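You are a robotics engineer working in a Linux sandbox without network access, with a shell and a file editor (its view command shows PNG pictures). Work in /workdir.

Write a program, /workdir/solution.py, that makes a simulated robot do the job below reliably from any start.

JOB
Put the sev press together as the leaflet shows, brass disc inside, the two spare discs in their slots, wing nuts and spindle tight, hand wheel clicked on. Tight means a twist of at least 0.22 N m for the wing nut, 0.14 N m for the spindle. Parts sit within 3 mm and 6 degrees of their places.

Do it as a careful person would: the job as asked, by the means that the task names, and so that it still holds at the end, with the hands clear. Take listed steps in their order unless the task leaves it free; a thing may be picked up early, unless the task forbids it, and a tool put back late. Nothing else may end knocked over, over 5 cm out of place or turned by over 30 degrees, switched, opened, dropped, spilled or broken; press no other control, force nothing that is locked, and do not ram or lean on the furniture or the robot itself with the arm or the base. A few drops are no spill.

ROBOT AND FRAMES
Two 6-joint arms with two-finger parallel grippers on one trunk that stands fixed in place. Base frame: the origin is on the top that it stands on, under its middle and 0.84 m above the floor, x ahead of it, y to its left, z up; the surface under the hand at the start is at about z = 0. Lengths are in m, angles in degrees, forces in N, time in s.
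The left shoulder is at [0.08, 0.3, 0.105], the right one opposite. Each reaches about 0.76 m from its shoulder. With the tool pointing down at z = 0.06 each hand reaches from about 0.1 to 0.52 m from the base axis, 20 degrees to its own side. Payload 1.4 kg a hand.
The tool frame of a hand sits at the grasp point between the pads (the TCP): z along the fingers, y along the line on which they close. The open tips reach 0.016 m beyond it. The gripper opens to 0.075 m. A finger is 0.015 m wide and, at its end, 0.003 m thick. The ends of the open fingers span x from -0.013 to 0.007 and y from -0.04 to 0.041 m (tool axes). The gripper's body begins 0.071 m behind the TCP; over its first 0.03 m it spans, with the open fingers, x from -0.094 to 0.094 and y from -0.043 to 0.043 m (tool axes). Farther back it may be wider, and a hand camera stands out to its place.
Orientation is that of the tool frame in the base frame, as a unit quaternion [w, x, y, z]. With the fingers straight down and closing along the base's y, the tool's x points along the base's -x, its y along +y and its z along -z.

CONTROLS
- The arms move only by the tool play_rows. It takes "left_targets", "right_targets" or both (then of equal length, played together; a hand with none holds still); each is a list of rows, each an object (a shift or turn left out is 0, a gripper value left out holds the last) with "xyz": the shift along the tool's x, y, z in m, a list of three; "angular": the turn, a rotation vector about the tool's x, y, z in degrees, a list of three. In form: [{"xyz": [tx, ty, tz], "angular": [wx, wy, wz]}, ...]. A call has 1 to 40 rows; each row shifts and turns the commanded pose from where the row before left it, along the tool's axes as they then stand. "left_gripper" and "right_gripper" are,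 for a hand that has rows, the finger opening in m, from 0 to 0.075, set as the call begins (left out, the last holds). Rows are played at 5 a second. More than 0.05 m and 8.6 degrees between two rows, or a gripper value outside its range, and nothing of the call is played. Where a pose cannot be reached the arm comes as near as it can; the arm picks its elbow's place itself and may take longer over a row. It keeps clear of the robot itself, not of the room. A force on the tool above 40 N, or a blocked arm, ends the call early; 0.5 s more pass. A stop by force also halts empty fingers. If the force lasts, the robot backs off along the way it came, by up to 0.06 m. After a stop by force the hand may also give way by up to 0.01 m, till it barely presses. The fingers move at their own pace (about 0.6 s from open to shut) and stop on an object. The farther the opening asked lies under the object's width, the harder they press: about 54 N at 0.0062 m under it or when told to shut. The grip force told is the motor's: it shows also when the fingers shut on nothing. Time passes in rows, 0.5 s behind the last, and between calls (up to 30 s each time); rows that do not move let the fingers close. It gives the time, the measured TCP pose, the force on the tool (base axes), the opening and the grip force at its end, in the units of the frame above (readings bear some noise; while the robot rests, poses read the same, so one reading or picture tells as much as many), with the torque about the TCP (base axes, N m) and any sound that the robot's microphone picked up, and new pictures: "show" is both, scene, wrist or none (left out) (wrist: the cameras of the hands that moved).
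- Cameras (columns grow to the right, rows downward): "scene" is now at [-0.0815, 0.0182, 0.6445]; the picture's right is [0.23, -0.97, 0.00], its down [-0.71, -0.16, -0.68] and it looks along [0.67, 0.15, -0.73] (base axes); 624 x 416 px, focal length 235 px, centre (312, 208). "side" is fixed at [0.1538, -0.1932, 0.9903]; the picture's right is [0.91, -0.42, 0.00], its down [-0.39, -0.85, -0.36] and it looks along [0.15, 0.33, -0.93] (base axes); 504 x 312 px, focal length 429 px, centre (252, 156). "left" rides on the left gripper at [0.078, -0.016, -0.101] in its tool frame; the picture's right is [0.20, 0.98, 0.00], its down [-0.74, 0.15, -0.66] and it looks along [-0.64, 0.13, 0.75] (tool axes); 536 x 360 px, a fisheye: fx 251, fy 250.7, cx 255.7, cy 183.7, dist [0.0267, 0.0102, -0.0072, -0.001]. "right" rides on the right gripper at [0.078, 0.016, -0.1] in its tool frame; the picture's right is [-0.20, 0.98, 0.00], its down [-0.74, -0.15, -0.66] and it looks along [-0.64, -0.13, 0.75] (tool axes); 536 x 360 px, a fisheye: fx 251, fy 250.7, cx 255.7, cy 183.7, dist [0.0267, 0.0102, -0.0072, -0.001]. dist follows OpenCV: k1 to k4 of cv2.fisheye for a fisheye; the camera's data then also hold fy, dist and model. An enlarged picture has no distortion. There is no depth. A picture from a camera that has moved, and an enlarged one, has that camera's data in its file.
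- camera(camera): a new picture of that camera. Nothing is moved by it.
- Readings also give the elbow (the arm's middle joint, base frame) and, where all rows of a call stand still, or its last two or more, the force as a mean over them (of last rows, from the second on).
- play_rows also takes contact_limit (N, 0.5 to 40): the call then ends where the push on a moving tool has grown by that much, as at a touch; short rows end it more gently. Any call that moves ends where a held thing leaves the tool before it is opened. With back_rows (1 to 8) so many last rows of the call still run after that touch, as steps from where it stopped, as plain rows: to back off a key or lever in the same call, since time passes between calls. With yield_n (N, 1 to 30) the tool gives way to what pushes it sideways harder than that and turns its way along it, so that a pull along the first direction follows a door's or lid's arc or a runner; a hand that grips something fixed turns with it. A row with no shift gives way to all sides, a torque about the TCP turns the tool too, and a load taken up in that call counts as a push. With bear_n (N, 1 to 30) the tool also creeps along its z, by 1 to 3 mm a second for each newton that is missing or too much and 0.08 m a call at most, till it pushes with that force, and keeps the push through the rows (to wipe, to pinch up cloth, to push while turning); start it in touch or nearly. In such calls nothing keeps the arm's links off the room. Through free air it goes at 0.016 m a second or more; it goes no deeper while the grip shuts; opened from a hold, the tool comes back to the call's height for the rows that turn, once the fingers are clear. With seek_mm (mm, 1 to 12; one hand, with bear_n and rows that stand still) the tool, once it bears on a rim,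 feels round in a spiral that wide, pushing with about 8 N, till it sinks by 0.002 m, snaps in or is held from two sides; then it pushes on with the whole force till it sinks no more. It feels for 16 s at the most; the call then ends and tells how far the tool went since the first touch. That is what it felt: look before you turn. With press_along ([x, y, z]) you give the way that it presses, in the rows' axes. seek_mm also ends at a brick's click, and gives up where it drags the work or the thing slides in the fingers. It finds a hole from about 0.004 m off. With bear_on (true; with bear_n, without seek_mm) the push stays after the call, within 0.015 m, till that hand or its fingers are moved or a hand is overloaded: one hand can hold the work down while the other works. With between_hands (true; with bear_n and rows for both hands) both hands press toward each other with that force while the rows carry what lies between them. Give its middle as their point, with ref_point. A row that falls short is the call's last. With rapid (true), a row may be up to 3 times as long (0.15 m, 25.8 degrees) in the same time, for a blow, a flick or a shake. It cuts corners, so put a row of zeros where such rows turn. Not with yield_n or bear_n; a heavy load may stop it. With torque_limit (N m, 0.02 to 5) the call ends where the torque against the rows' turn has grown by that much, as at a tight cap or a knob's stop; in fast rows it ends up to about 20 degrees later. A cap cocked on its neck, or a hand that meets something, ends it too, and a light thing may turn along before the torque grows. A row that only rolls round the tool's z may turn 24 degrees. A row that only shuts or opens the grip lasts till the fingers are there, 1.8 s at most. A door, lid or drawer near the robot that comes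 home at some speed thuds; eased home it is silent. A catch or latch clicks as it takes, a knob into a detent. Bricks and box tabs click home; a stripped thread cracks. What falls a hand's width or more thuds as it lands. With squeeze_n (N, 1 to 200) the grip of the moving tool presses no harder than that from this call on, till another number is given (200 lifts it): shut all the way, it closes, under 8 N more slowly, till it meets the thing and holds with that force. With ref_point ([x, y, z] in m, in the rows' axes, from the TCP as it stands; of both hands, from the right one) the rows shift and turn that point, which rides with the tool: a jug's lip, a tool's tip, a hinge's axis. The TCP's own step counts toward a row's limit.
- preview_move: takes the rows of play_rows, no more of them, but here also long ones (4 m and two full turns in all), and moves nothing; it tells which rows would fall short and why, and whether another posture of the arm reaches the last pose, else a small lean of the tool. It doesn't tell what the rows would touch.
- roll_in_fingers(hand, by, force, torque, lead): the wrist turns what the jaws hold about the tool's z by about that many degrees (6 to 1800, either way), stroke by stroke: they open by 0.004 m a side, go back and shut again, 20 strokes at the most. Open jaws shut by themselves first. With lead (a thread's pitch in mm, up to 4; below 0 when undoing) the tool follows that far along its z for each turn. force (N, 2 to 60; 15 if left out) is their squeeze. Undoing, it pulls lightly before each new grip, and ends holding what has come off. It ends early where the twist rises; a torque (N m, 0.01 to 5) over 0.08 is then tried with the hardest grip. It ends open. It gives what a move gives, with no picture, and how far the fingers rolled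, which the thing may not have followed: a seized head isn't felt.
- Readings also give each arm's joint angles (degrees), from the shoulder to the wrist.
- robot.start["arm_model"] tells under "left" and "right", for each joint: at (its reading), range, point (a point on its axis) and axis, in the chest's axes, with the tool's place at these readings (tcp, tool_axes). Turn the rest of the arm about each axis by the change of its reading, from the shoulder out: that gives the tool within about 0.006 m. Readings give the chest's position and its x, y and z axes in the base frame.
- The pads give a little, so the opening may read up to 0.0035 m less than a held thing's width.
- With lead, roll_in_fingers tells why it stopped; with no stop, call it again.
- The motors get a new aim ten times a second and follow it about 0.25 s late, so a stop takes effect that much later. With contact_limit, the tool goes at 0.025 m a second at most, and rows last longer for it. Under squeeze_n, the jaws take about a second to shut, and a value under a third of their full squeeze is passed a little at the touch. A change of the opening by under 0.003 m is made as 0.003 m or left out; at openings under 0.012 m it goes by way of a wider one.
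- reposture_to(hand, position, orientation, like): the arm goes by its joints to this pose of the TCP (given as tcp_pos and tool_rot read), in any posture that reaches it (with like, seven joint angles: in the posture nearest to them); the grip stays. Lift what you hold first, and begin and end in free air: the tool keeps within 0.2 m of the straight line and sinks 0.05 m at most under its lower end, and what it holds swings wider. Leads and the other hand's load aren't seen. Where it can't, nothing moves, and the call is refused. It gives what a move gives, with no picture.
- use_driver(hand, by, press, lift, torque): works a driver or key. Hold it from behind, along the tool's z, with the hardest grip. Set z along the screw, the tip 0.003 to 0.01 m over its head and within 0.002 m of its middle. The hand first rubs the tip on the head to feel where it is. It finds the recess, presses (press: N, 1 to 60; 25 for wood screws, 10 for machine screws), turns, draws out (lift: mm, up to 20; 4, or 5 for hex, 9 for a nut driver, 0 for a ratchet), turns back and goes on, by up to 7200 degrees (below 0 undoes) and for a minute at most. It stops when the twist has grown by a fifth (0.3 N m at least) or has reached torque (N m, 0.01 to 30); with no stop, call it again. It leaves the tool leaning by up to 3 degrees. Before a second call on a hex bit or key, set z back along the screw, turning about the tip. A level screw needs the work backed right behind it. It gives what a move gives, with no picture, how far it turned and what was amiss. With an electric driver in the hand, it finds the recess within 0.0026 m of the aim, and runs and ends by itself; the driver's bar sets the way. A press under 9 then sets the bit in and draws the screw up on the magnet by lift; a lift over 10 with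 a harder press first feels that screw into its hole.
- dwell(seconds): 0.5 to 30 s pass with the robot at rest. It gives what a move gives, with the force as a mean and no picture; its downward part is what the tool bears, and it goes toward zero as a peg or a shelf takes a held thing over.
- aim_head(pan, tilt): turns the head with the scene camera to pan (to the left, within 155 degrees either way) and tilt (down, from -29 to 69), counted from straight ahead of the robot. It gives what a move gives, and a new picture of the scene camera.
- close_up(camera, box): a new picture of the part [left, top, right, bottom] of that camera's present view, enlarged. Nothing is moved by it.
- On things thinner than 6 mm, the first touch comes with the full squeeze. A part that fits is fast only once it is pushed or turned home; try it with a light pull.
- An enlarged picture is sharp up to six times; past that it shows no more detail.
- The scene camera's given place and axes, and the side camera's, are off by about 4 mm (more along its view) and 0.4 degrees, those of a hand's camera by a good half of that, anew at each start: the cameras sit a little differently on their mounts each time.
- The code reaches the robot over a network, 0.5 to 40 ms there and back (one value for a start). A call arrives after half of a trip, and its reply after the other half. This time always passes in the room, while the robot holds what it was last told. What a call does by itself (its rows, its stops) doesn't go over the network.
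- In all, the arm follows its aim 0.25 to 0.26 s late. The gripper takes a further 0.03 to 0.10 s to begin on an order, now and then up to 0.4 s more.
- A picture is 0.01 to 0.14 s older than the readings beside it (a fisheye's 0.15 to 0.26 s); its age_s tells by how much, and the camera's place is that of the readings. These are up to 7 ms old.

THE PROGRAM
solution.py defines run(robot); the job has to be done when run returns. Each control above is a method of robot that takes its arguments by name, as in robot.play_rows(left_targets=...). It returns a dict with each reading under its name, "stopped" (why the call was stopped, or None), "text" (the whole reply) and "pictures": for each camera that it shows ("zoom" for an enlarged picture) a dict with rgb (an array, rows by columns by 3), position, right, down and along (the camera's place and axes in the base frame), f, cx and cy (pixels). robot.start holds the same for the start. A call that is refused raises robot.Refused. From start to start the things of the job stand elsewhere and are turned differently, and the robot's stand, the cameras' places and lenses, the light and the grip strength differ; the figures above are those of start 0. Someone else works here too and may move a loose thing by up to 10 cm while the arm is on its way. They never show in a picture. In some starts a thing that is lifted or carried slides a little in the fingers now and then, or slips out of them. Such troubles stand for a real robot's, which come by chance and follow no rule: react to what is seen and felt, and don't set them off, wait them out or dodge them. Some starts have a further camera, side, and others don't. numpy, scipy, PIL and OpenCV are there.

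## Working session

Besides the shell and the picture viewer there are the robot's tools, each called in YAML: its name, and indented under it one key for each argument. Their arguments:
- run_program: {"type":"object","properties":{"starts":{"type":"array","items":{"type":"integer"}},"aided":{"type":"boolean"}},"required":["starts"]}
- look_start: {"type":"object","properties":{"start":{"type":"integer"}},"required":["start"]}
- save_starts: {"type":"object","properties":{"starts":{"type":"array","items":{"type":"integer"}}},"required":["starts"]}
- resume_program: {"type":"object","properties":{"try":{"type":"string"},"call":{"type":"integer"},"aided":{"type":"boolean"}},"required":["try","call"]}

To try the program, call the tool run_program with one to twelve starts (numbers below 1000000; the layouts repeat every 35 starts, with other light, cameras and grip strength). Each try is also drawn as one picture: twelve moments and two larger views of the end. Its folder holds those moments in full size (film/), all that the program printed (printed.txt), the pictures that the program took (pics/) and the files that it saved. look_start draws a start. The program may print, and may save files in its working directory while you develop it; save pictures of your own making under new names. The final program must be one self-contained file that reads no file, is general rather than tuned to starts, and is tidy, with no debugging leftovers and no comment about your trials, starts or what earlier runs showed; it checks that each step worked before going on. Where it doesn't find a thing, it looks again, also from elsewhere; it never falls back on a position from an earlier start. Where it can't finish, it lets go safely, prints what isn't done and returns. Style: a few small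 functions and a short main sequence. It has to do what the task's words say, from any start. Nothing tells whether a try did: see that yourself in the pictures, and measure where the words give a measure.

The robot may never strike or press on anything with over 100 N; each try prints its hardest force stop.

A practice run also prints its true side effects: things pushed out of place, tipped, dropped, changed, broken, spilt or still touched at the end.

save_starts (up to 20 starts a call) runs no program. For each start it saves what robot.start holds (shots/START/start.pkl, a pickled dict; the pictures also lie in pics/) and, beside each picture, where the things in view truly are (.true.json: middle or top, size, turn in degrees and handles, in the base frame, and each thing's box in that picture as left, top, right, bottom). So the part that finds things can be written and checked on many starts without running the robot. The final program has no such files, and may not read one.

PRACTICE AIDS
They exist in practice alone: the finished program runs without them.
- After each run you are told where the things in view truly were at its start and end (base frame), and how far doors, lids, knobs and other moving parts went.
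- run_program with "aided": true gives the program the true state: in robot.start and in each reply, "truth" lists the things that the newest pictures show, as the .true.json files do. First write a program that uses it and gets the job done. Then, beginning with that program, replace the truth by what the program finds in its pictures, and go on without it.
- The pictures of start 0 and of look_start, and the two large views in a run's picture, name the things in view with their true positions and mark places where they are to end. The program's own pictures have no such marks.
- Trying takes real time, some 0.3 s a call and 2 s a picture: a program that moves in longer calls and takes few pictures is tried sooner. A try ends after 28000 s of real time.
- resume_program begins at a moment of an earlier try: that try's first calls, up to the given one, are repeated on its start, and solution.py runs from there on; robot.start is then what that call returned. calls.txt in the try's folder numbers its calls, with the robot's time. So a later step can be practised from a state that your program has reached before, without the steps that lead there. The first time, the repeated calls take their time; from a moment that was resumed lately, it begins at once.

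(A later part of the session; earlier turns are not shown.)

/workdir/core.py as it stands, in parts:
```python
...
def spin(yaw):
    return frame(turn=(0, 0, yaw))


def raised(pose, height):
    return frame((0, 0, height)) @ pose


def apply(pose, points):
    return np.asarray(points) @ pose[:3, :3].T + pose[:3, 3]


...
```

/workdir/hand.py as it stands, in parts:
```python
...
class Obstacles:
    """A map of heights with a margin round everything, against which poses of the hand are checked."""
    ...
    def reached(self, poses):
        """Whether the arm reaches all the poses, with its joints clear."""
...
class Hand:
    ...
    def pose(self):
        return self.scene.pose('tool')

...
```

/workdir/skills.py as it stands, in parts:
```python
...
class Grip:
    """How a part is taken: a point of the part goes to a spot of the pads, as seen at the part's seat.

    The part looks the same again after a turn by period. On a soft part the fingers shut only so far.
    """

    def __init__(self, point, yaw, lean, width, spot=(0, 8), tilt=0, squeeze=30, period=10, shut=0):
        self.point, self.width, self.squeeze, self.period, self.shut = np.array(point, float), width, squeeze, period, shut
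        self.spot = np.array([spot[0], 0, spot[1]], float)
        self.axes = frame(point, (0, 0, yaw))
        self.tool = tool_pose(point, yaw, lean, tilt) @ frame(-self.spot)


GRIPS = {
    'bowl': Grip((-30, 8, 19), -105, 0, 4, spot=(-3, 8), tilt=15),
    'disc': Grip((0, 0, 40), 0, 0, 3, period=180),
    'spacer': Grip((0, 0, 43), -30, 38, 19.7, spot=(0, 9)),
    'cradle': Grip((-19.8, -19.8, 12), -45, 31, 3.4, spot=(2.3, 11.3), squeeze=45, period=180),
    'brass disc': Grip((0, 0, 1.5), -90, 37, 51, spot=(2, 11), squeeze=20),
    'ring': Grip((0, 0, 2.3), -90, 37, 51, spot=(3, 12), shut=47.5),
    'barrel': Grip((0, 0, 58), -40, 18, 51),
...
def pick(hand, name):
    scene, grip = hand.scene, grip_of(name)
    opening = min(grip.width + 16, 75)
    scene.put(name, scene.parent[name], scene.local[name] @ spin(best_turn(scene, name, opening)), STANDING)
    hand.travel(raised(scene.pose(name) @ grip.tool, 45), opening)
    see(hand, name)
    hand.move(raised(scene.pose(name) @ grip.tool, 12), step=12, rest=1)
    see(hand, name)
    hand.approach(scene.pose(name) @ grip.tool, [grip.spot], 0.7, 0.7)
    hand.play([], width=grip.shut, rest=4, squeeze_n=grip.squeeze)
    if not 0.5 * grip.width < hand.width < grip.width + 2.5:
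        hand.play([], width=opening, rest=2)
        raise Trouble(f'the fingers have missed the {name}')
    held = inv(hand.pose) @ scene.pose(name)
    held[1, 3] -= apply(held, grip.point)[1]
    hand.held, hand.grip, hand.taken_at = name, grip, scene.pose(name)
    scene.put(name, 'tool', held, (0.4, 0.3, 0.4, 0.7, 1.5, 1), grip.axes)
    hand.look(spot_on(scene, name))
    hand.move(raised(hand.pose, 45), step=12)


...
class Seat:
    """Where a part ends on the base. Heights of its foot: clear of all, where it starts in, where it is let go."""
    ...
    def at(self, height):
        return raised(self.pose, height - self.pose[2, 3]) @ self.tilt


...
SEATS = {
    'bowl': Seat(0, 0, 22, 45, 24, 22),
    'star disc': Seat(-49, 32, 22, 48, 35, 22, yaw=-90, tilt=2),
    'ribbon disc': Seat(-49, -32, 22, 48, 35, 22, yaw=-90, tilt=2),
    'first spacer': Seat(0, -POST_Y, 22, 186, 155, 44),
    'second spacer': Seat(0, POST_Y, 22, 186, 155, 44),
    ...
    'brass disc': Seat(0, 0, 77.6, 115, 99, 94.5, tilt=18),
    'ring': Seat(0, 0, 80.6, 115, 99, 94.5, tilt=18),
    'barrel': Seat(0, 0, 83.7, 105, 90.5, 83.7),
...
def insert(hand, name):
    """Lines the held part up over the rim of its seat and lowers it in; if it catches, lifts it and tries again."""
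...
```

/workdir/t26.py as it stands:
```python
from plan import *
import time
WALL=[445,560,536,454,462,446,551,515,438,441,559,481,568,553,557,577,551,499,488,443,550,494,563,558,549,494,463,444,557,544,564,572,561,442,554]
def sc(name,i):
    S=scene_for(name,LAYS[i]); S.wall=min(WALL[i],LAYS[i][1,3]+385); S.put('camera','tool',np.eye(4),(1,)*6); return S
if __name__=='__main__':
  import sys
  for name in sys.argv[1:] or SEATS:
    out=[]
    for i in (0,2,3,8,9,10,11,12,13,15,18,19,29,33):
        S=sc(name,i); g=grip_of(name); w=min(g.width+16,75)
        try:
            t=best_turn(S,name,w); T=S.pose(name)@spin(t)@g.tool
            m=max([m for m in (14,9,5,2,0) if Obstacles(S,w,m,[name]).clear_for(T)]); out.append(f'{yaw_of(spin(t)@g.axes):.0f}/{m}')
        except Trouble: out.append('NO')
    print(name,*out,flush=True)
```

View /workdir/tmp/b.png

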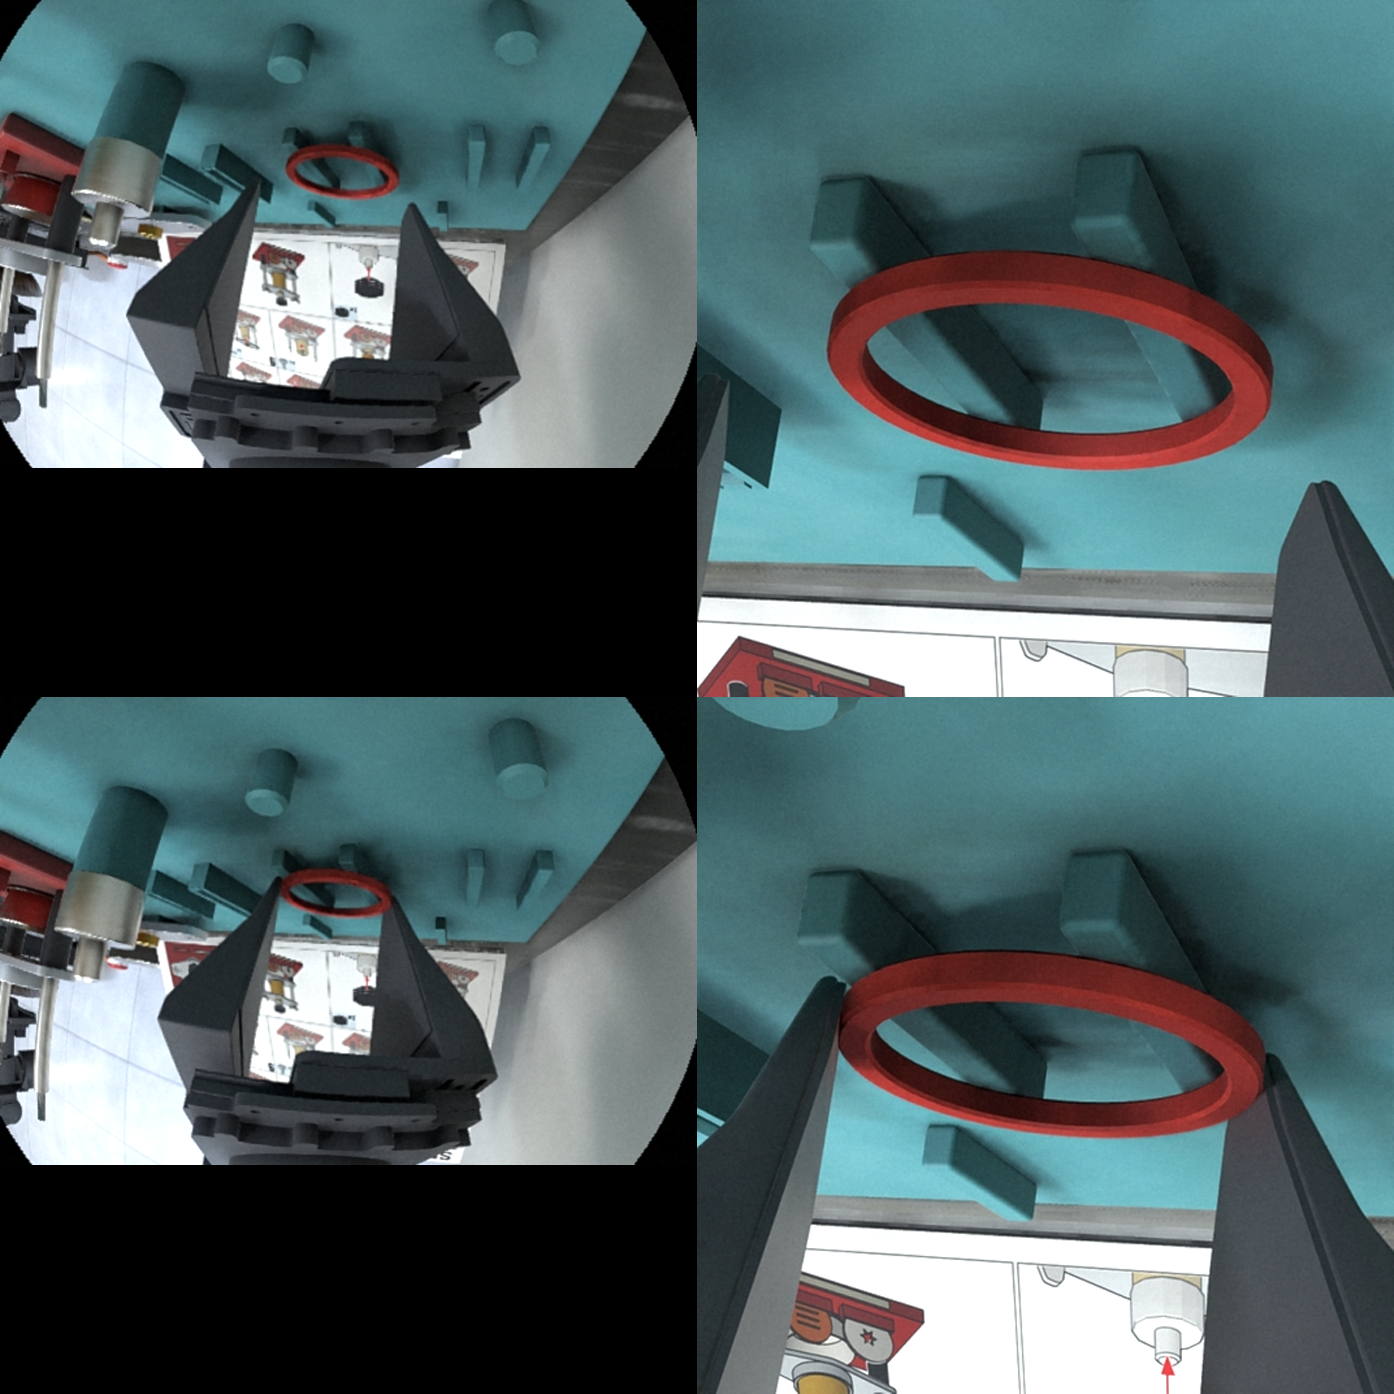

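View /workdir/tmp/a.png

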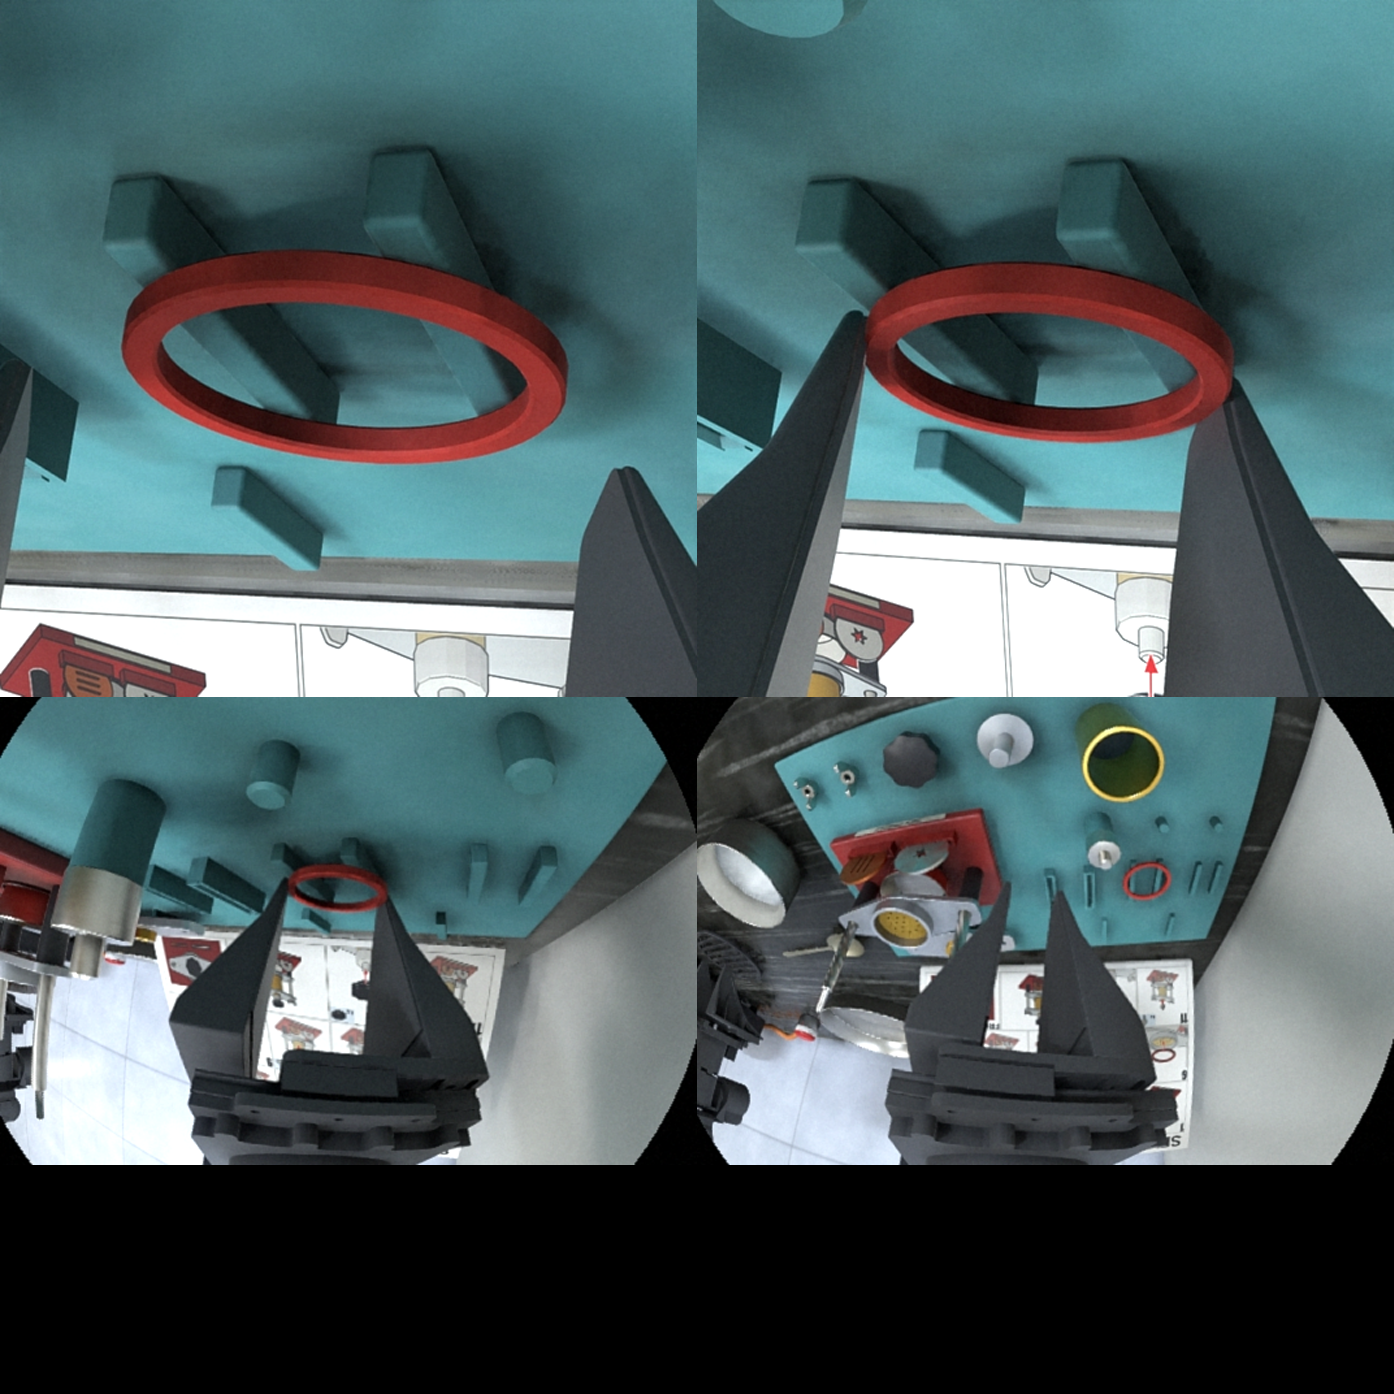

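```bash
cd /workdir && ls runs old; grep -n "'ring'" old/*.py | grep Grip; for r in runs/*/; do if [ -f $r/trace.txt ]; then grep -H -E "pick n0|DONE ring" $r/trace.txt | grep -B1 -E "DONE ring" ; fi; done | head -20; grep -l "ring" runs/*/printed.txt
```

```text
old:
core.py
dbg.py
hand.py
screws.py
skills.py

runs:
003_start0
004_start4
005_start9
006_start12
006_start5
007_start0
008_start9
009_start9
010_start9
011_start9
012_start9
013_start12
014_start12
014_start5
014_start9
015_start1
015_start12
015_start9
016_start9
017_start12
017_start2
017_start9
018_start9
019_start12
020_start12
021_start12
022_start12
023_start12
024_start14
024_start3
024_start5
024_start9
025_start9
old/skills.py:22:    'ring': Grip((0, 0, 2), -90, 37, 51, spot=(2, 11), squeeze=5),
runs/003_start0/printed.txt
runs/007_start0/printed.txt
runs/015_start1/printed.txt
runs/015_start12/printed.txt
runs/015_start9/printed.txt
runs/017_start12/printed.txt
runs/017_start2/printed.txt
runs/017_start9/printed.txt
runs/019_start12/printed.txt
runs/024_start14/printed.txt
runs/024_start3/printed.txt
runs/024_start5/printed.txt
runs/024_start9/printed.txt
runs/025_start9/printed.txt
```

```bash
cd /workdir && for r in 015_start12 017_start12 017_start2 019_start12 024_start14 024_start3 024_start5; do echo == $r; if [ -f runs/$r/trace.txt ]; then grep -A22 '===== ring' runs/$r/trace.txt | cut -c1-190 | grep -v approach; else grep -i -A3 ring runs/$r/printed.txt | head -30 | cut -c1-200; fi; done; sed -n 1,200p old/skills.py | grep -n -A32 "def pick"
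```

```text
== 015_start12
===== ring 305 real 395
#306 t259 travel n20 tool [35.6 230.7 75.3 -49.3 135.0 16.6] miss [3.0 -0.6 2.1] w66.8/0 F[-0.1 -0.4 -0.1] Tz-0.03 
   look 52 ring fit 0.80 base 0.00 at [36.9 233.3 15.7 0.0 0.1 130.4] 
#309 t261 pick n3 tool [31.5 231.6 38.7 -50.4 135.3 16.9] miss [-1.3 1.8 -1.4] w66.8/0 F[-2.1 -0.7 -1.5] Tz-0.02 
   look 53 ring fit 0.69 base 0.00 at [36.9 233.6 15.6 0.0 0.1 130.5] 
#316 t270 pick n0 tool [32.6 230.4 27.0 -49.0 135.5 16.8] miss  w55.9/3 F[-0.3 0.5 1.5] Tz-0.16 
   look 54 ring fit 0.61 base 0.00 at [36.4 234.1 15.4 -1.1 1.0 130.5] inhand [-1.4 -0.2 -1.4 0.7 0.6 -1.4]
#319 t272 pick n4 ring [34.5 233.4 59.7 -0.9 1.4 131.3] miss [-1.6 -0.7 -0.6] w33.2/0 F[-0.7 0.4 -0.7] Tz-0.05 
#320 t278 travel n20 ring [-0.1 0.2 115.8 18.0 -0.3 0.4] miss [-0.2 0.2 0.8] w0.8/0 F[-0.7 0.1 -0.9] Tz0.04 
   look 55 ring fit 0.18 base 0.70 at [0.2 0.6 115.7 18.4 -0.3 0.6] inhand [-1.2 -0.2 -1.2 0.7 0.6 -1.3]
#326 t281 dip n2 ring [0.7 -0.1 104.1 18.0 -0.2 -0.4] miss [0.7 -0.1 1.1] w0.8/0 F[1.2 0.3 0.0] Tz-0.02 
   look 56 ring fit 0.15 base 0.62 at [0.2 -0.8 104.3 18.0 -0.2 -0.5] inhand [-1.2 -0.2 -1.2 0.7 0.6 -1.3]
#334 t285 dip n1 ring [0.7 -0.4 94.0 17.8 -0.5 -0.3] miss [0.5 1.7 0.1] w0.8/0 F[1.1 0.9 0.0] Tz-0.01 
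== 017_start12
===== ring 273 real 392
#274 t248 travel n20 tool [36.2 232.1 75.9 -48.3 135.4 16.4] miss [3.2 0.4 3.2] w66.8/0 F[-1.1 0.6 -0.8] Tz-0.01 
   look 48 ring fit 0.96 base 0.00 at [37.0 233.9 16.1 -0.1 0.2 130.2] 
#277 t250 pick n4 tool [32.6 231.9 40.0 -50.2 136.0 16.5] miss [-0.5 1.1 0.4] w66.8/0 F[-0.4 0.1 0.2] Tz0.0 
   look 49 ring fit 0.88 base 0.00 at [37.0 234.0 16.1 -0.1 0.2 130.3] 
#285 t256 pick n0 tool [34.3 231.8 28.7 -48.9 135.5 17.3] miss  w50.5/4 F[0.7 0.4 1.8] Tz-0.15 
   look 50 ring fit 0.82 base 0.00 at [37.1 234.0 16.0 0.1 -0.1 130.1] inhand [1.7 0.2 -0.3 0.2 0.4 -0.6]
#288 t259 pick n4 ring [35.4 232.5 60.2 -0.2 0.5 130.8] miss [-1.5 -1.5 -0.8] w24.9/0 F[0.7 -0.2 0.6] Tz-0.02 stopped in row 4 (left hand): the held thing left the tool; the commanded pose i
#289 t264 travel n20 ring [-2.6 -0.0 114.2 18.0 -0.3 -0.0] miss [-2.7 -0.0 -0.8] w0.0/34 F[-1.4 -0.6 0.1] Tz0.02 
   look 51 ring fit 0.14 base 0.62 at [-3.2 -0.1 114.8 17.2 -0.3 0.0] inhand [1.2 0.2 -0.8 0.1 -0.5 -0.5]
#297 t269 dip n2 ring [0.1 1.2 102.8 18.1 0.0 -0.1] miss [0.1 1.2 -0.2] w0.0/34 F[-0.4 0.2 0.0] Tz-0.01 
   look 52 ring fit 0.51 base 0.66 at [-0.1 9.5 95.9 2.4 -0.5 -0.1] inhand [11.3 -0.2 3.0 -0.3 -16.3 -0.2]
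== 017_start2
== 019_start12
== 024_start14
== 024_start3
== 024_start5
===== ring 306 real 498
#307 t268 travel n12 tool [-98.0 139.2 180.7 30.0 167.0 -2.8] miss [2.0 -0.7 0.8] w20.0/0 F[-0.6 -0.9 -0.5] Tz0.0   
   look 67 view_from ring fit 0.68 base 0.57 at [37.3 235.0 15.6 -0.0 -0.0 -0.1] 
#309 t271 travel n7 tool [34.1 235.9 73.9 36.8 139.2 -12.2] miss [1.6 -1.4 1.3] w67.0/0 F[0.5 0.2 1.1] Tz0.01   
   look 68 pick ring fit 0.92 base 0.54 at [37.0 235.0 15.5 0.0 0.1 59.9] 
#312 t272 pick n3 tool [30.7 238.7 38.3 37.4 138.9 -12.9] miss [-2.1 0.8 -1.2] w67.0/0 F[2.2 0.1 0.5] Tz-0.01   
   look 69 pick ring fit 0.82 base 0.58 at [37.2 234.9 15.4 -0.0 0.1 59.9] 
#318 t278 pick n0 tool [34.2 236.9 29.2 37.0 138.7 -12.8] miss  w43.1/5 F[-1.1 -0.3 3.2] Tz0.13   
   look 70 pick ring fit 0.45 base 0.54 at [37.3 235.2 15.2 0.6 0.2 59.9] inhand [1.9 0.4 0.2 -0.2 0.9 0.3]
#321 t280 pick n4 tool [32.6 237.6 66.2 37.3 138.8 -12.6] miss [-1.3 0.7 -7.3] w23.8/0 F[0.6 0.4 0.1] Tz0.01 RAISED stopped in row 4 (left hand): the held thing left the tool; the commanded 
#322 t282 back_off n4 tool [32.1 237.0 105.2 37.1 139.0 -12.6] miss [-0.3 -0.6 -1.0] w0.0/0 F[-1.8 -0.3 -0.8] Tz0.02   
#323 t284 travel n6 tool [-100.5 143.4 178.8 30.1 167.7 -2.7] miss [-1.2 2.9 -1.1] w20.0/0 F[-0.4 0.3 -1.6] Tz0.0   
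   look 71 view_from ring fit 0.52 base 0.58 at [38.2 236.6 7.8 -0.0 0.0 59.6] 
#325 t285 back_off n4 tool [-99.5 141.9 204.1 30.0 167.3 -2.9] miss [0.8 -1.9 -15.0] w20.0/0 F[-0.4 0.3 -0.1] Tz-0.02 out of reach  
#326 t286 travel n1 tool [-100.3 141.0 180.8 30.0 167.5 -2.8] miss [-0.9 0.4 0.9] w20.0/0 F[1.0 -0.4 0.4] Tz-0.01   
   look 72 view_from ring fit 0.49 base 0.58 at [38.5 236.6 7.8 -0.0 0.0 59.7] 
#328 t288 back_off n5 tool [-99.3 140.0 204.3 30.0 167.4 -3.1] miss [0.9 -1.1 -16.7] w20.0/0 F[-0.6 1.1 -1.3] Tz0.01 out of reach  
#329 t289 travel n1 tool [-99.6 141.7 180.7 29.2 167.5 -2.4] miss [-0.4 1.0 0.8] w20.0/0 F[0.0 -0.5 0.3] Tz-0.01   
   look 73 view_from ring fit 0.52 base 0.57 at [38.8 236.6 7.8 -0.0 0.0 59.7] 
#331 t290 back_off n4 tool [-99.6 142.6 203.9 29.4 167.3 -2.1] miss [-0.2 0.6 -17.0] w20.0/0 F[-1.2 0.5 -1.0] Tz-0.01 out of reach  
55:def pick(hand, name):
56-    scene, grip = hand.scene, grip_of(name)
57-    opening = min(grip.width + 16, 75)
58-    turn = spin(best_turn(scene, name, opening))
59-    scene.put(name, scene.parent[name], scene.local[name] @ turn, STANDING)
60-    hand.travel(raised(scene.pose(name) @ grip.tool, 45), opening)
61-    hand.look(spot_on(scene, name))
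62-    hand.move(raised(scene.pose(name) @ grip.tool, 12), step=12, rest=1)
63-    hand.look(spot_on(scene, name))
64-    hand.approach(scene.pose(name) @ grip.tool, [grip.spot], 0.7, 0.7)
65-    hand.play([], width=0, rest=6, squeeze_n=grip.squeeze)
66-    held = inv(hand.pose) @ scene.pose(name)
67-    held[1, 3] -= apply(held, grip.point)[1]
68-    scene.put(name, 'tool', held, (0.4, 0.2, 0.4, 0.7, 1.5, 1), grip.axes)
69-    hand.held = name, grip.axes
70-    hand.look(spot_on(scene, name))
71-    hand.move(raised(hand.pose, 45), step=12)
72-
73-
74-class Seat:
75-    """Where a part ends on the base. Heights of its foot: clear of all, where it starts in, where it is let go."""
76-
77-    def __init__(self, x, y, z, clear, entry, release, yaw=0, tilt=0, keys=((0, 0, 0),)):
78-        self.pose, self.clear, self.entry, self.release = frame((x, y, z), (0, 0, yaw)), clear, entry, release
79-        self.tilt, self.keys = frame(turn=(tilt, 0, 0)), np.array(keys, float)
80-
81-    def at(self, height):
82-        return raised(self.pose, height - self.pose[2, 3]) @ self.tilt
83-
84-
85-HOLES = ((0, POST_Y, 0), (0, -POST_Y, 0))
86-SEATS = {
87-    'bowl': Seat(0, 0, 22, 45, 24, 22),
```

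```bash
cd /workdir && grep -A60 '===== ring' runs/017_start12/trace.txt | cut -c1-170 | tail -42; echo; grep -n "=====" runs/019_start12/trace.txt runs/015_start12/trace.txt runs/017_start12/trace.txt; head -5 runs/019_start12/calls.txt; ls runs/019_start12 runs/025_start9
```

```text
#297 t269 dip n2 ring [0.1 1.2 102.8 18.1 0.0 -0.1] miss [0.1 1.2 -0.2] w0.0/34 F[-0.4 0.2 0.0] Tz-0.01 
   look 52 ring fit 0.51 base 0.66 at [-0.1 9.5 95.9 2.4 -0.5 -0.1] inhand [11.3 -0.2 3.0 -0.3 -16.3 -0.2]
#301 t270 approach n2 ring [-1.9 19.2 108.8 18.0 -0.4 1.3] miss [-1.5 16.9 13.5] w0.0/34 F[-1.7 8.1 5.2] Tz-0.07 
#302 t271 approach n1 ring [-2.7 19.3 111.1 20.1 -0.3 1.5] miss [-2.1 15.9 10.4] w0.0/35 F[-1.2 13.2 10.3] Tz-0.09 
#303 t272 approach n1 ring [-0.5 9.9 111.9 20.2 -0.9 0.5] miss [-0.3 6.5 10.3] w0.0/35 F[-0.4 13.1 13.8] Tz-0.08 
#304 t272 approach n1 ring [-0.6 2.3 108.8 18.4 -0.4 0.2] miss [-0.6 0.3 7.3] w0.0/35 F[-1.8 11.8 17.1] Tz-0.12 
#305 t273 approach n1 ring [0.7 -5.4 106.1 17.0 -0.8 -0.3] miss [0.5 -6.1 6.2] w0.0/35 F[-1.7 12.3 19.6] Tz-0.2 
#306 t274 approach n1 ring [1.8 -6.3 103.1 16.6 -1.2 -0.4] miss [1.3 -6.3 4.2] w0.0/35 F[-2.7 11.9 22.7] Tz-0.21 
#307 t275 approach n1 ring [1.9 -5.5 101.1 16.5 -0.8 -0.4] miss [1.4 -5.4 3.4] w0.0/36 F[-3.9 11.4 24.0] Tz-0.27 
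#308 t276 dip n1 ring [1.3 -6.2 100.8 16.5 -0.5 -0.5] miss [-0.5 2.3 -0.2] w0.0/35 F[-3.9 12.2 24.1] Tz-0.24 
   look 53 ring fit 0.19 base 0.20 at [1.3 -6.6 100.3 15.9 -0.6 -0.9] inhand [10.9 -0.2 3.8 -0.2 -16.6 -0.2]
#312 t277 let_go n1 ring [1.0 -6.7 100.3 15.9 -0.3 -0.9] miss [-0.2 -0.1 -0.0] w0.0/35 F[-4.4 12.1 24.0] Tz-0.3 
#313 t278 let_go n0 ring [-2.3 -8.1 93.3 16.5 0.4 -1.5] miss  w41.4/1 F[1.1 0.4 3.6] Tz-0.01 stopped in row 1 (left hand): the force on the tool passed its limit at 96 N 
#314 t279 let_go n4 tool [1.2 -23.5 131.3 126.8 123.6 -5.1] miss [3.5 -3.2 -4.0] w17.6/0 F[0.8 -1.4 0.7] Tz-0.01 
   look 54 ring fit 0.25 base 0.65 at [0.0 1.3 85.1 -1.9 0.0 0.2] 
===== barrel 316 real 461
#317 t283 travel n14 tool [-123.0 193.3 119.1 0.0 161.9 0.1] miss [-0.2 -1.6 0.6] w67.2/0 F[-0.9 0.8 1.5] Tz0.03 
   look 55 barrel fit 0.04 base 0.65 at [-116.8 195.4 7.9 -0.0 0.0 40.2] 
#320 t285 pick n3 tool [-119.3 195.1 84.6 0.0 162.3 -0.2] miss [0.0 -0.3 -0.9] w67.2/0 F[-0.1 0.1 -0.2] Tz-0.01 
   look 56 barrel fit 0.06 base 0.66 at [-116.8 195.4 7.9 -0.0 0.0 40.1] 
#323 t286 approach n1 tool [-119.1 195.8 78.3 0.1 162.2 -0.2] miss [0.1 0.4 0.2] w67.2/0 F[0.2 -0.4 -0.3] Tz0.03 
#324 t286 approach n1 tool [-118.1 196.2 76.1 0.1 162.1 -0.2] miss [1.1 0.7 0.7] w67.2/0 F[0.7 0.4 1.0] Tz0.0 
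#325 t287 approach n1 tool [-119.6 196.6 73.4 -0.1 162.3 -0.0] miss [-0.5 1.1 -1.1] w67.2/0 F[0.2 0.1 0.5] Tz0.02 
#326 t288 approach n1 tool [-119.4 195.8 73.7 0.2 162.3 -0.4] miss [-0.2 0.2 0.3] w67.2/0 F[-0.7 0.1 0.2] Tz-0.01 
#327 t291 pick n0 tool [-119.3 195.3 73.7 -0.3 162.4 -0.2] miss  w0.8/0 F[0.0 0.2 0.9] Tz0.01 
   look 57 barrel fit 0.08 base 0.66 at [-116.1 195.4 7.4 -0.6 -0.7 40.1] inhand [0.2 0.1 0.3 -0.1 -1.3 0.1]
#330 t293 pick n4 barrel [-117.6 192.8 49.3 -0.6 -0.4 39.9] miss [-1.0 -2.5 -3.1] w0.8/0 F[-1.8 -0.8 -1.4] Tz-0.01 
#331 t296 travel n11 barrel [0.5 2.5 107.3 0.6 -0.5 0.3] miss [-0.0 1.8 2.3] w0.8/0 F[-0.1 -0.1 0.0] Tz0.04 
   look 58 barrel fit 0.16 base 0.67 at [0.7 2.4 108.0 0.3 -0.8 -0.1] inhand [0.1 0.1 0.2 0.2 -1.8 0.0]
#335 t297 approach n1 barrel [0.8 -0.3 105.4 -0.0 -0.4 -0.3] miss [0.4 -0.5 1.6] w0.8/0 F[0.2 0.0 -1.0] Tz0.01 
#336 t298 approach n1 barrel [0.2 0.6 101.4 0.0 -0.1 -0.3] miss [0.4 0.5 -1.3] w0.8/0 F[-0.2 0.2 -0.2] Tz0.02 
#337 t299 insert n1 barrel [-0.8 0.1 98.5 -0.1 0.2 0.1] miss [-0.6 0.1 0.0] w0.8/0 F[-0.1 -0.8 -0.4] Tz0.01 
   look 59 barrel fit 0.19 base 0.69 at [-0.6 0.6 98.6 0.1 0.0 -0.0] inhand [0.0 0.1 0.2 0.2 -1.8 0.1]
#341 t300 approach n1 barrel [0.6 -0.7 95.8 0.0 -0.1 -0.2] miss [0.5 -0.7 0.8] w0.8/0 F[-1.9 1.8 -1.6] Tz-0.01 
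#342 t301 approach n1 barrel [0.1 0.4 93.2 0.0 0.1 0.0] miss [0.2 0.5 -0.7] w0.8/0 F[1.1 -0.3 0.2] Tz0.0 
#343 t303 press_in n7 barrel [0.1 -0.0 80.1 0.0 0.2 0.1] miss [0.1 -0.5 -1.1] w0.8/0 F[1.0 -0.5 0.3] Tz-0.02 
#344 t304 insert n1 barrel [0.1 -0.0 80.1 0.0 0.2 0.1] miss [0.4 -0.1 -0.6] w0.8/0 F[0.6 -1.5 0.6] Tz-0.01 
#345 t305 let_go n1 barrel [0.0 0.6 78.5 0.1 0.3 0.1] miss [-0.0 0.6 -1.5] w0.8/0 F[-2.4 0.5 -1.2] Tz0.03 
#346 t306 let_go n0 barrel [-0.7 -0.4 78.8 -0.1 0.3 0.0] miss  w59.2/0 F[0.0 -0.4 -0.1] Tz-0.03 
#347 t307 let_go n3 tool [-3.5 0.3 169.7 55.9 154.7 -8.2] miss [-1.2 -0.8 0.0] w59.2/0 F[0.0 -0.4 -0.4] Tz0.02 
   look 60 barrel fit 0.21 base 0.63 at [-0.3 -0.1 85.3 -2.9 0.4 0.2] 
===== piston 349 real 484

runs/019_start12/trace.txt:1:===== first nut 454 real 468
runs/019_start12/trace.txt:154:===== first nut 634 real 1064
runs/019_start12/trace.txt:174:===== first nut 656 real 1147
runs/019_start12/trace.txt:177:===== first nut 658 real 1148
runs/015_start12/trace.txt:4:===== bowl 9 real 11
runs/015_start12/trace.txt:34:===== star disc 46 real 55
runs/015_start12/trace.txt:64:===== ribbon disc 83 real 106
runs/015_start12/trace.txt:93:===== first spacer 119 real 157
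runs/015_start12/trace.txt:146:===== second spacer 187 real 245
runs/015_start12/trace.txt:178:===== cradle 226 real 287
runs/015_start12/trace.txt:214:===== brass disc 269 real 336
runs/015_start12/trace.txt:241:===== ring 305 real 395
runs/015_start12/trace.txt:269:===== barrel 342 real 451
runs/015_start12/trace.txt:298:===== piston 378 real 489
runs/015_start12/trace.txt:327:===== bridge 414 real 514
runs/015_start12/trace.txt:360:===== first nut 454 real 565
runs/017_start12/trace.txt:4:===== bowl 9 real 12
runs/017_start12/trace.txt:36:===== star disc 48 real 62
runs/017_start12/trace.txt:64:===== ribbon disc 83 real 111
runs/017_start12/trace.txt:95:===== first spacer 121 real 160
runs/017_start12/trace.txt:121:===== second spacer 154 real 210
runs/017_start12/trace.txt:151:===== cradle 191 real 271
runs/017_start12/trace.txt:185:===== brass disc 232 real 323
runs/017_start12/trace.txt:217:===== ring 273 real 392
runs/017_start12/trace.txt:251:===== barrel 316 real 461
runs/017_start12/trace.txt:277:===== piston 349 real 484
runs/017_start12/trace.txt:309:===== bridge 388 real 523
runs/017_start12/trace.txt:340:===== first nut 426 real 572
1 1.2 s camera
2 1.2 s close_up
3 1.2 s camera
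4 3.8 s play_rows
5 3.8 s camera
runs/019_start12:
calls.txt
ck_20.pkl
ck_23.pkl
ck_first nut.pkl
film
film.png
looks.txt
ov
pics
printed.txt
solution.py
trace.txt

runs/025_start9:
calls.txt
ck_ring.pkl
film
film.png
looks.txt
ov
pics
printed.txt
solution.py
trace.txt
```

```bash
cd /workdir && grep -h "pick n0" runs/024_start*/trace.txt | awk '{for(i=1;i<=NF;i++) if($i ~ /^w[0-9]/) printf "%s ", $i} END{print ""}'; cat > t35.py <<'E'
from t26 import *
import skills
for side in (1,-1):
 for yaw0,lean in ((0,0),(0,10),(0,20)):
  GRIPS['ring']=g=Grip((0,23.5*side,2),yaw0,lean,4,spot=(1,12))
  out=[]
  for i in (0,2,3,8,9,10,11,12,13,15,18,19,29,33):
    S=sc('ring',i); w=20; row=''
    for t in (-90,90):
        T=S.pose('ring')@spin(t)@g.tool; P=[raised(T,h) for h in (0,20,45)]
        m=max([m for m in (14,9,5,2,0) for O in [Obstacles(S,w,m,['ring'])] if all(map(O.clear_for,P)) and O.reached(P)],default=-1); row+=f'{m},'
    seat=Seat(0,0,80.6,115,99,90,tilt=12*side)
    P=[S.pose('base')@seat.at(h)@g.tool for h in (96,105,118)]
    m=max([m for m in (14,9,5,2,0) for O in [Obstacles(S,12,m,['ring','cradle','brass disc'])] if all(map(O.clear_for,P)) and O.reached(P)],default=-1)
    out.append(row+f'>{m}')
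  print(side,yaw0,lean,*out,flush=True)
E
python3 t35.py
```

```text
w4.2/31 w2.2/31 w2.2/32 w4.7/29 w2.3/30 w2.3/30 w4.2/30 w2.3/30 w2.3/31 w19.2/28 w19.1/28 w7.8/42 w19.8/0 w4.1/45 w49.8/18 w43.1/5 w4.2/32 w2.3/32 w2.3/32 w19.1/29 w19.2/30 w3.9/52 w49.9/16 w41.2/5 
1 0 0 14,14,>-1 14,-1,>-1 14,14,>-1 14,14,>-1 14,14,>-1 14,14,>9 14,-1,>-1 14,14,>14 14,14,>14 14,14,>14 14,-1,>-1 14,14,>-1 14,-1,>14 14,14,>-1
1 0 10 -1,14,>14 -1,14,>14 14,14,>14 -1,14,>14 14,14,>14 14,14,>14 -1,14,>14 14,14,>14 14,14,>14 14,14,>14 -1,14,>14 14,14,>14 -1,14,>14 9,14,>14
1 0 20 -1,9,>14 -1,9,>14 -1,9,>14 -1,9,>14 -1,9,>14 5,9,>14 -1,9,>14 -1,9,>14 -1,9,>14 -1,9,>14 -1,9,>14 -1,9,>14 -1,9,>14 -1,9,>14
-1 0 0 9,14,>14 9,-1,>14 9,14,>14 9,14,>14 9,14,>9 9,14,>9 9,-1,>9 9,14,>14 9,14,>14 9,14,>14 9,-1,>14 9,14,>9 9,-1,>14 9,14,>9
-1 0 10 -1,14,>14 0,14,>14 14,14,>14 -1,14,>14 14,14,>9 14,14,>14 -1,14,>14 14,14,>14 14,14,>14 14,14,>14 -1,14,>14 14,14,>9 -1,14,>14 14,14,>14
-1 0 20 -1,14,>14 -1,14,>14 0,14,>14 -1,14,>14 -1,14,>14 -1,14,>14 -1,14,>14 -1,14,>14 -1,14,>14 -1,14,>14 -1,14,>14 -1,14,>14 -1,14,>14 -1,14,>14
```

```bash
cd /workdir && python3 - <<'E'
import re
s=open('skills.py').read()
s=s.replace("'ring': Grip((0, 0, 2.3), -90, 37, 51, spot=(3, 12), shut=47.5),","'ring': Grip((0, 23.5, 2), 0, 10, 4, spot=(1, 11), squeeze=15, period=90),")
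s=s.replace("'ring': Seat(0, 0, 80.6, 115, 99, 94.5, tilt=18),","'ring': Seat(0, 0, 80.6, 115, 99, 89, tilt=12),")
s=s.replace('''    The part looks the same again after a turn by period. On a soft part the fingers shut only so far.
''','''    The part looks the same again after a turn by period.
''')
s=s.replace("squeeze=30, period=10, shut=0):","squeeze=30, period=10):").replace("self.squeeze, self.period, self.shut = np.array(point, float), width, squeeze, period, shut","self.squeeze, self.period = np.array(point, float), width, squeeze, period")
s=s.replace("width=grip.shut","width=0")
open('skills.py','w').write(s)
E
python3 - <<'E'
import sys; sys.path.insert(0,'/workdir')
from skills import *
np.set_printoptions(precision=1,suppress=True)
g=GRIPS['ring']; T=SEATS['ring'].at(89)@g.tool
for w in (3,12):
  for s in (1,-1):
    print(w,s,apply(T,[(7,s*w/2,14.2),(7,s*(w/2+2.5),14.2),(-5,s*w/2,15),(-5,s*(w/2+2.5),15)]).tolist())
print(apply(SEATS['ring'].at(89),[(0,25.5,0),(0,25.5,4),(0,-25.5,0),(0,-25.5,4),(25.5,0,0)]))
E
```

```text
3 1 [[-5.353172349539071, 24.909697298256006, 92.05244669123395], [-5.353172349539071, 27.35506630009052, 92.57222591827835], [6.603439228740969, 24.64025789958952, 93.32005939888006], [6.603439228740969, 27.085626901424035, 93.83983862592446]]
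3 -1 [[-5.353172349539071, 21.97525449605459, 91.42871161878067], [-5.353172349539071, 19.529885494220075, 90.90893239173627], [6.603439228740969, 21.705815097388104, 92.69632432642679], [6.603439228740969, 19.26044609555359, 92.17654509938238]]
12 1 [[-5.353172349539071, 29.31136150155813, 92.98804929991387], [-5.353172349539071, 31.756730503392646, 93.50782852695826], [6.603439228740969, 29.041922102891647, 94.25566200755998], [6.603439228740969, 31.48729110472616, 94.77544123460437]]
12 -1 [[-5.353172349539071, 17.573590292752463, 90.49310901010075], [-5.353172349539071, 15.12822129091795, 89.97332978305636], [6.603439228740969, 17.30415089408598, 91.76072171774686], [6.603439228740969, 14.858781892251468, 91.24094249070247]]
[[  0.   24.9  94.3]
 [  0.   24.1  98.2]
 [  0.  -24.9  83.7]
 [  0.  -25.8  87.6]
 [ 25.5   0.   89. ]]
```

```bash
cd /workdir && sed -i "s/'ring': Seat(0, 0, 80.6, 115, 99, 89, tilt=12),/'ring': Seat(0, 0, 80.6, 115, 99, 92, tilt=15),/" skills.py && cat solution.py
```

```text
import sys; sys.path.insert(0,'/workdir')
import dbg
def run(robot): dbg.go(robot,'024_start9','ring','bridge')
```

resume_program:
  try: "024_start9"
  call: 278

```text
start 9: the program ran to its end; ended at 398 s after 180 calls; force stops 0; side effects: none; picture: runs/026_start9/film.png
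truly, at the start (base frame, m): press base middle [0.345, 0.062, 0.092], turned -87.0 degrees; catch bowl middle [0.216, 0.35, 0.021], turned -87.0 degrees; black spacer middle [0.3, 0.36, 0.033], turned -87.0 degrees; black spacer middle [0.303, 0.305, 0.033], turned -87.0 degrees; disc cradle middle [0.454, 0.304, 0.026], turned -87.0 degrees; brass sev disc middle [0.372, 0.369, 0.018], turned -87.0 degrees; steel star disc middle [0.387, 0.2, 0.033], turned -177.0 degrees; copper ribbon disc middle [0.384, 0.24, 0.033], turned -177.0 degrees; red sealing ring middle [0.376, 0.3, 0.018], turned -87.0 degrees; brass barrel middle [0.221, 0.25, 0.043], turned -87.0 degrees; piston middle [0.219, 0.173, 0.035], turned -87.0 degrees; top bridge middle [0.467, 0.074, 0.025], turned -87.0 degrees; wing nut middle [0.227, 0.03, 0.018], turned 3.0 degrees; wing nut middle [0.23, -0.02, 0.018], turned 3.0 degrees; spindle middle [0.307, 0.245, 0.039], turned -87.0 degrees; black hand wheel middle [0.223, 0.097, 0.02], turned -87.0 degrees
truly, at the end (base frame, m): press base middle [0.345, 0.062, 0.092], turned -87.0 degrees; catch bowl middle [0.354, 0.064, 0.035], turned 138.0 degrees; black spacer middle [0.349, 0.124, 0.047], turned -117.0 degrees; black spacer middle [0.357, 0.001, 0.047], turned -101.0 degrees; disc cradle middle [0.353, 0.062, 0.081], turned -87.0 degrees; steel star disc middle [0.302, 0.09, 0.047], turned 93.0 degrees; copper ribbon disc middle [0.306, 0.026, 0.047], turned 94.0 degrees; red sealing ring middle [0.353, 0.062, 0.083], turned 3.0 degrees; brass barrel middle [0.352, 0.063, 0.119], turned -127.0 degrees; top bridge middle [0.352, 0.062, 0.164], turned -87.0 degrees; wing nut middle [0.227, 0.03, 0.018], turned 3.0 degrees;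 wing nut middle [0.23, -0.02, 0.018], turned 3.0 degrees; spindle middle [0.307, 0.245, 0.039], turned -87.0 degrees; black hand wheel middle [0.223, 0.097, 0.02], turned -87.0 degrees; steel raisin bowl middle [0.26, -0.345, 0.02], turned -90.0 degrees; steel sugar bowl middle [0.3, -0.16, 0.031], turned -90.0 degrees
barrel: it has slipped from the fingers
```

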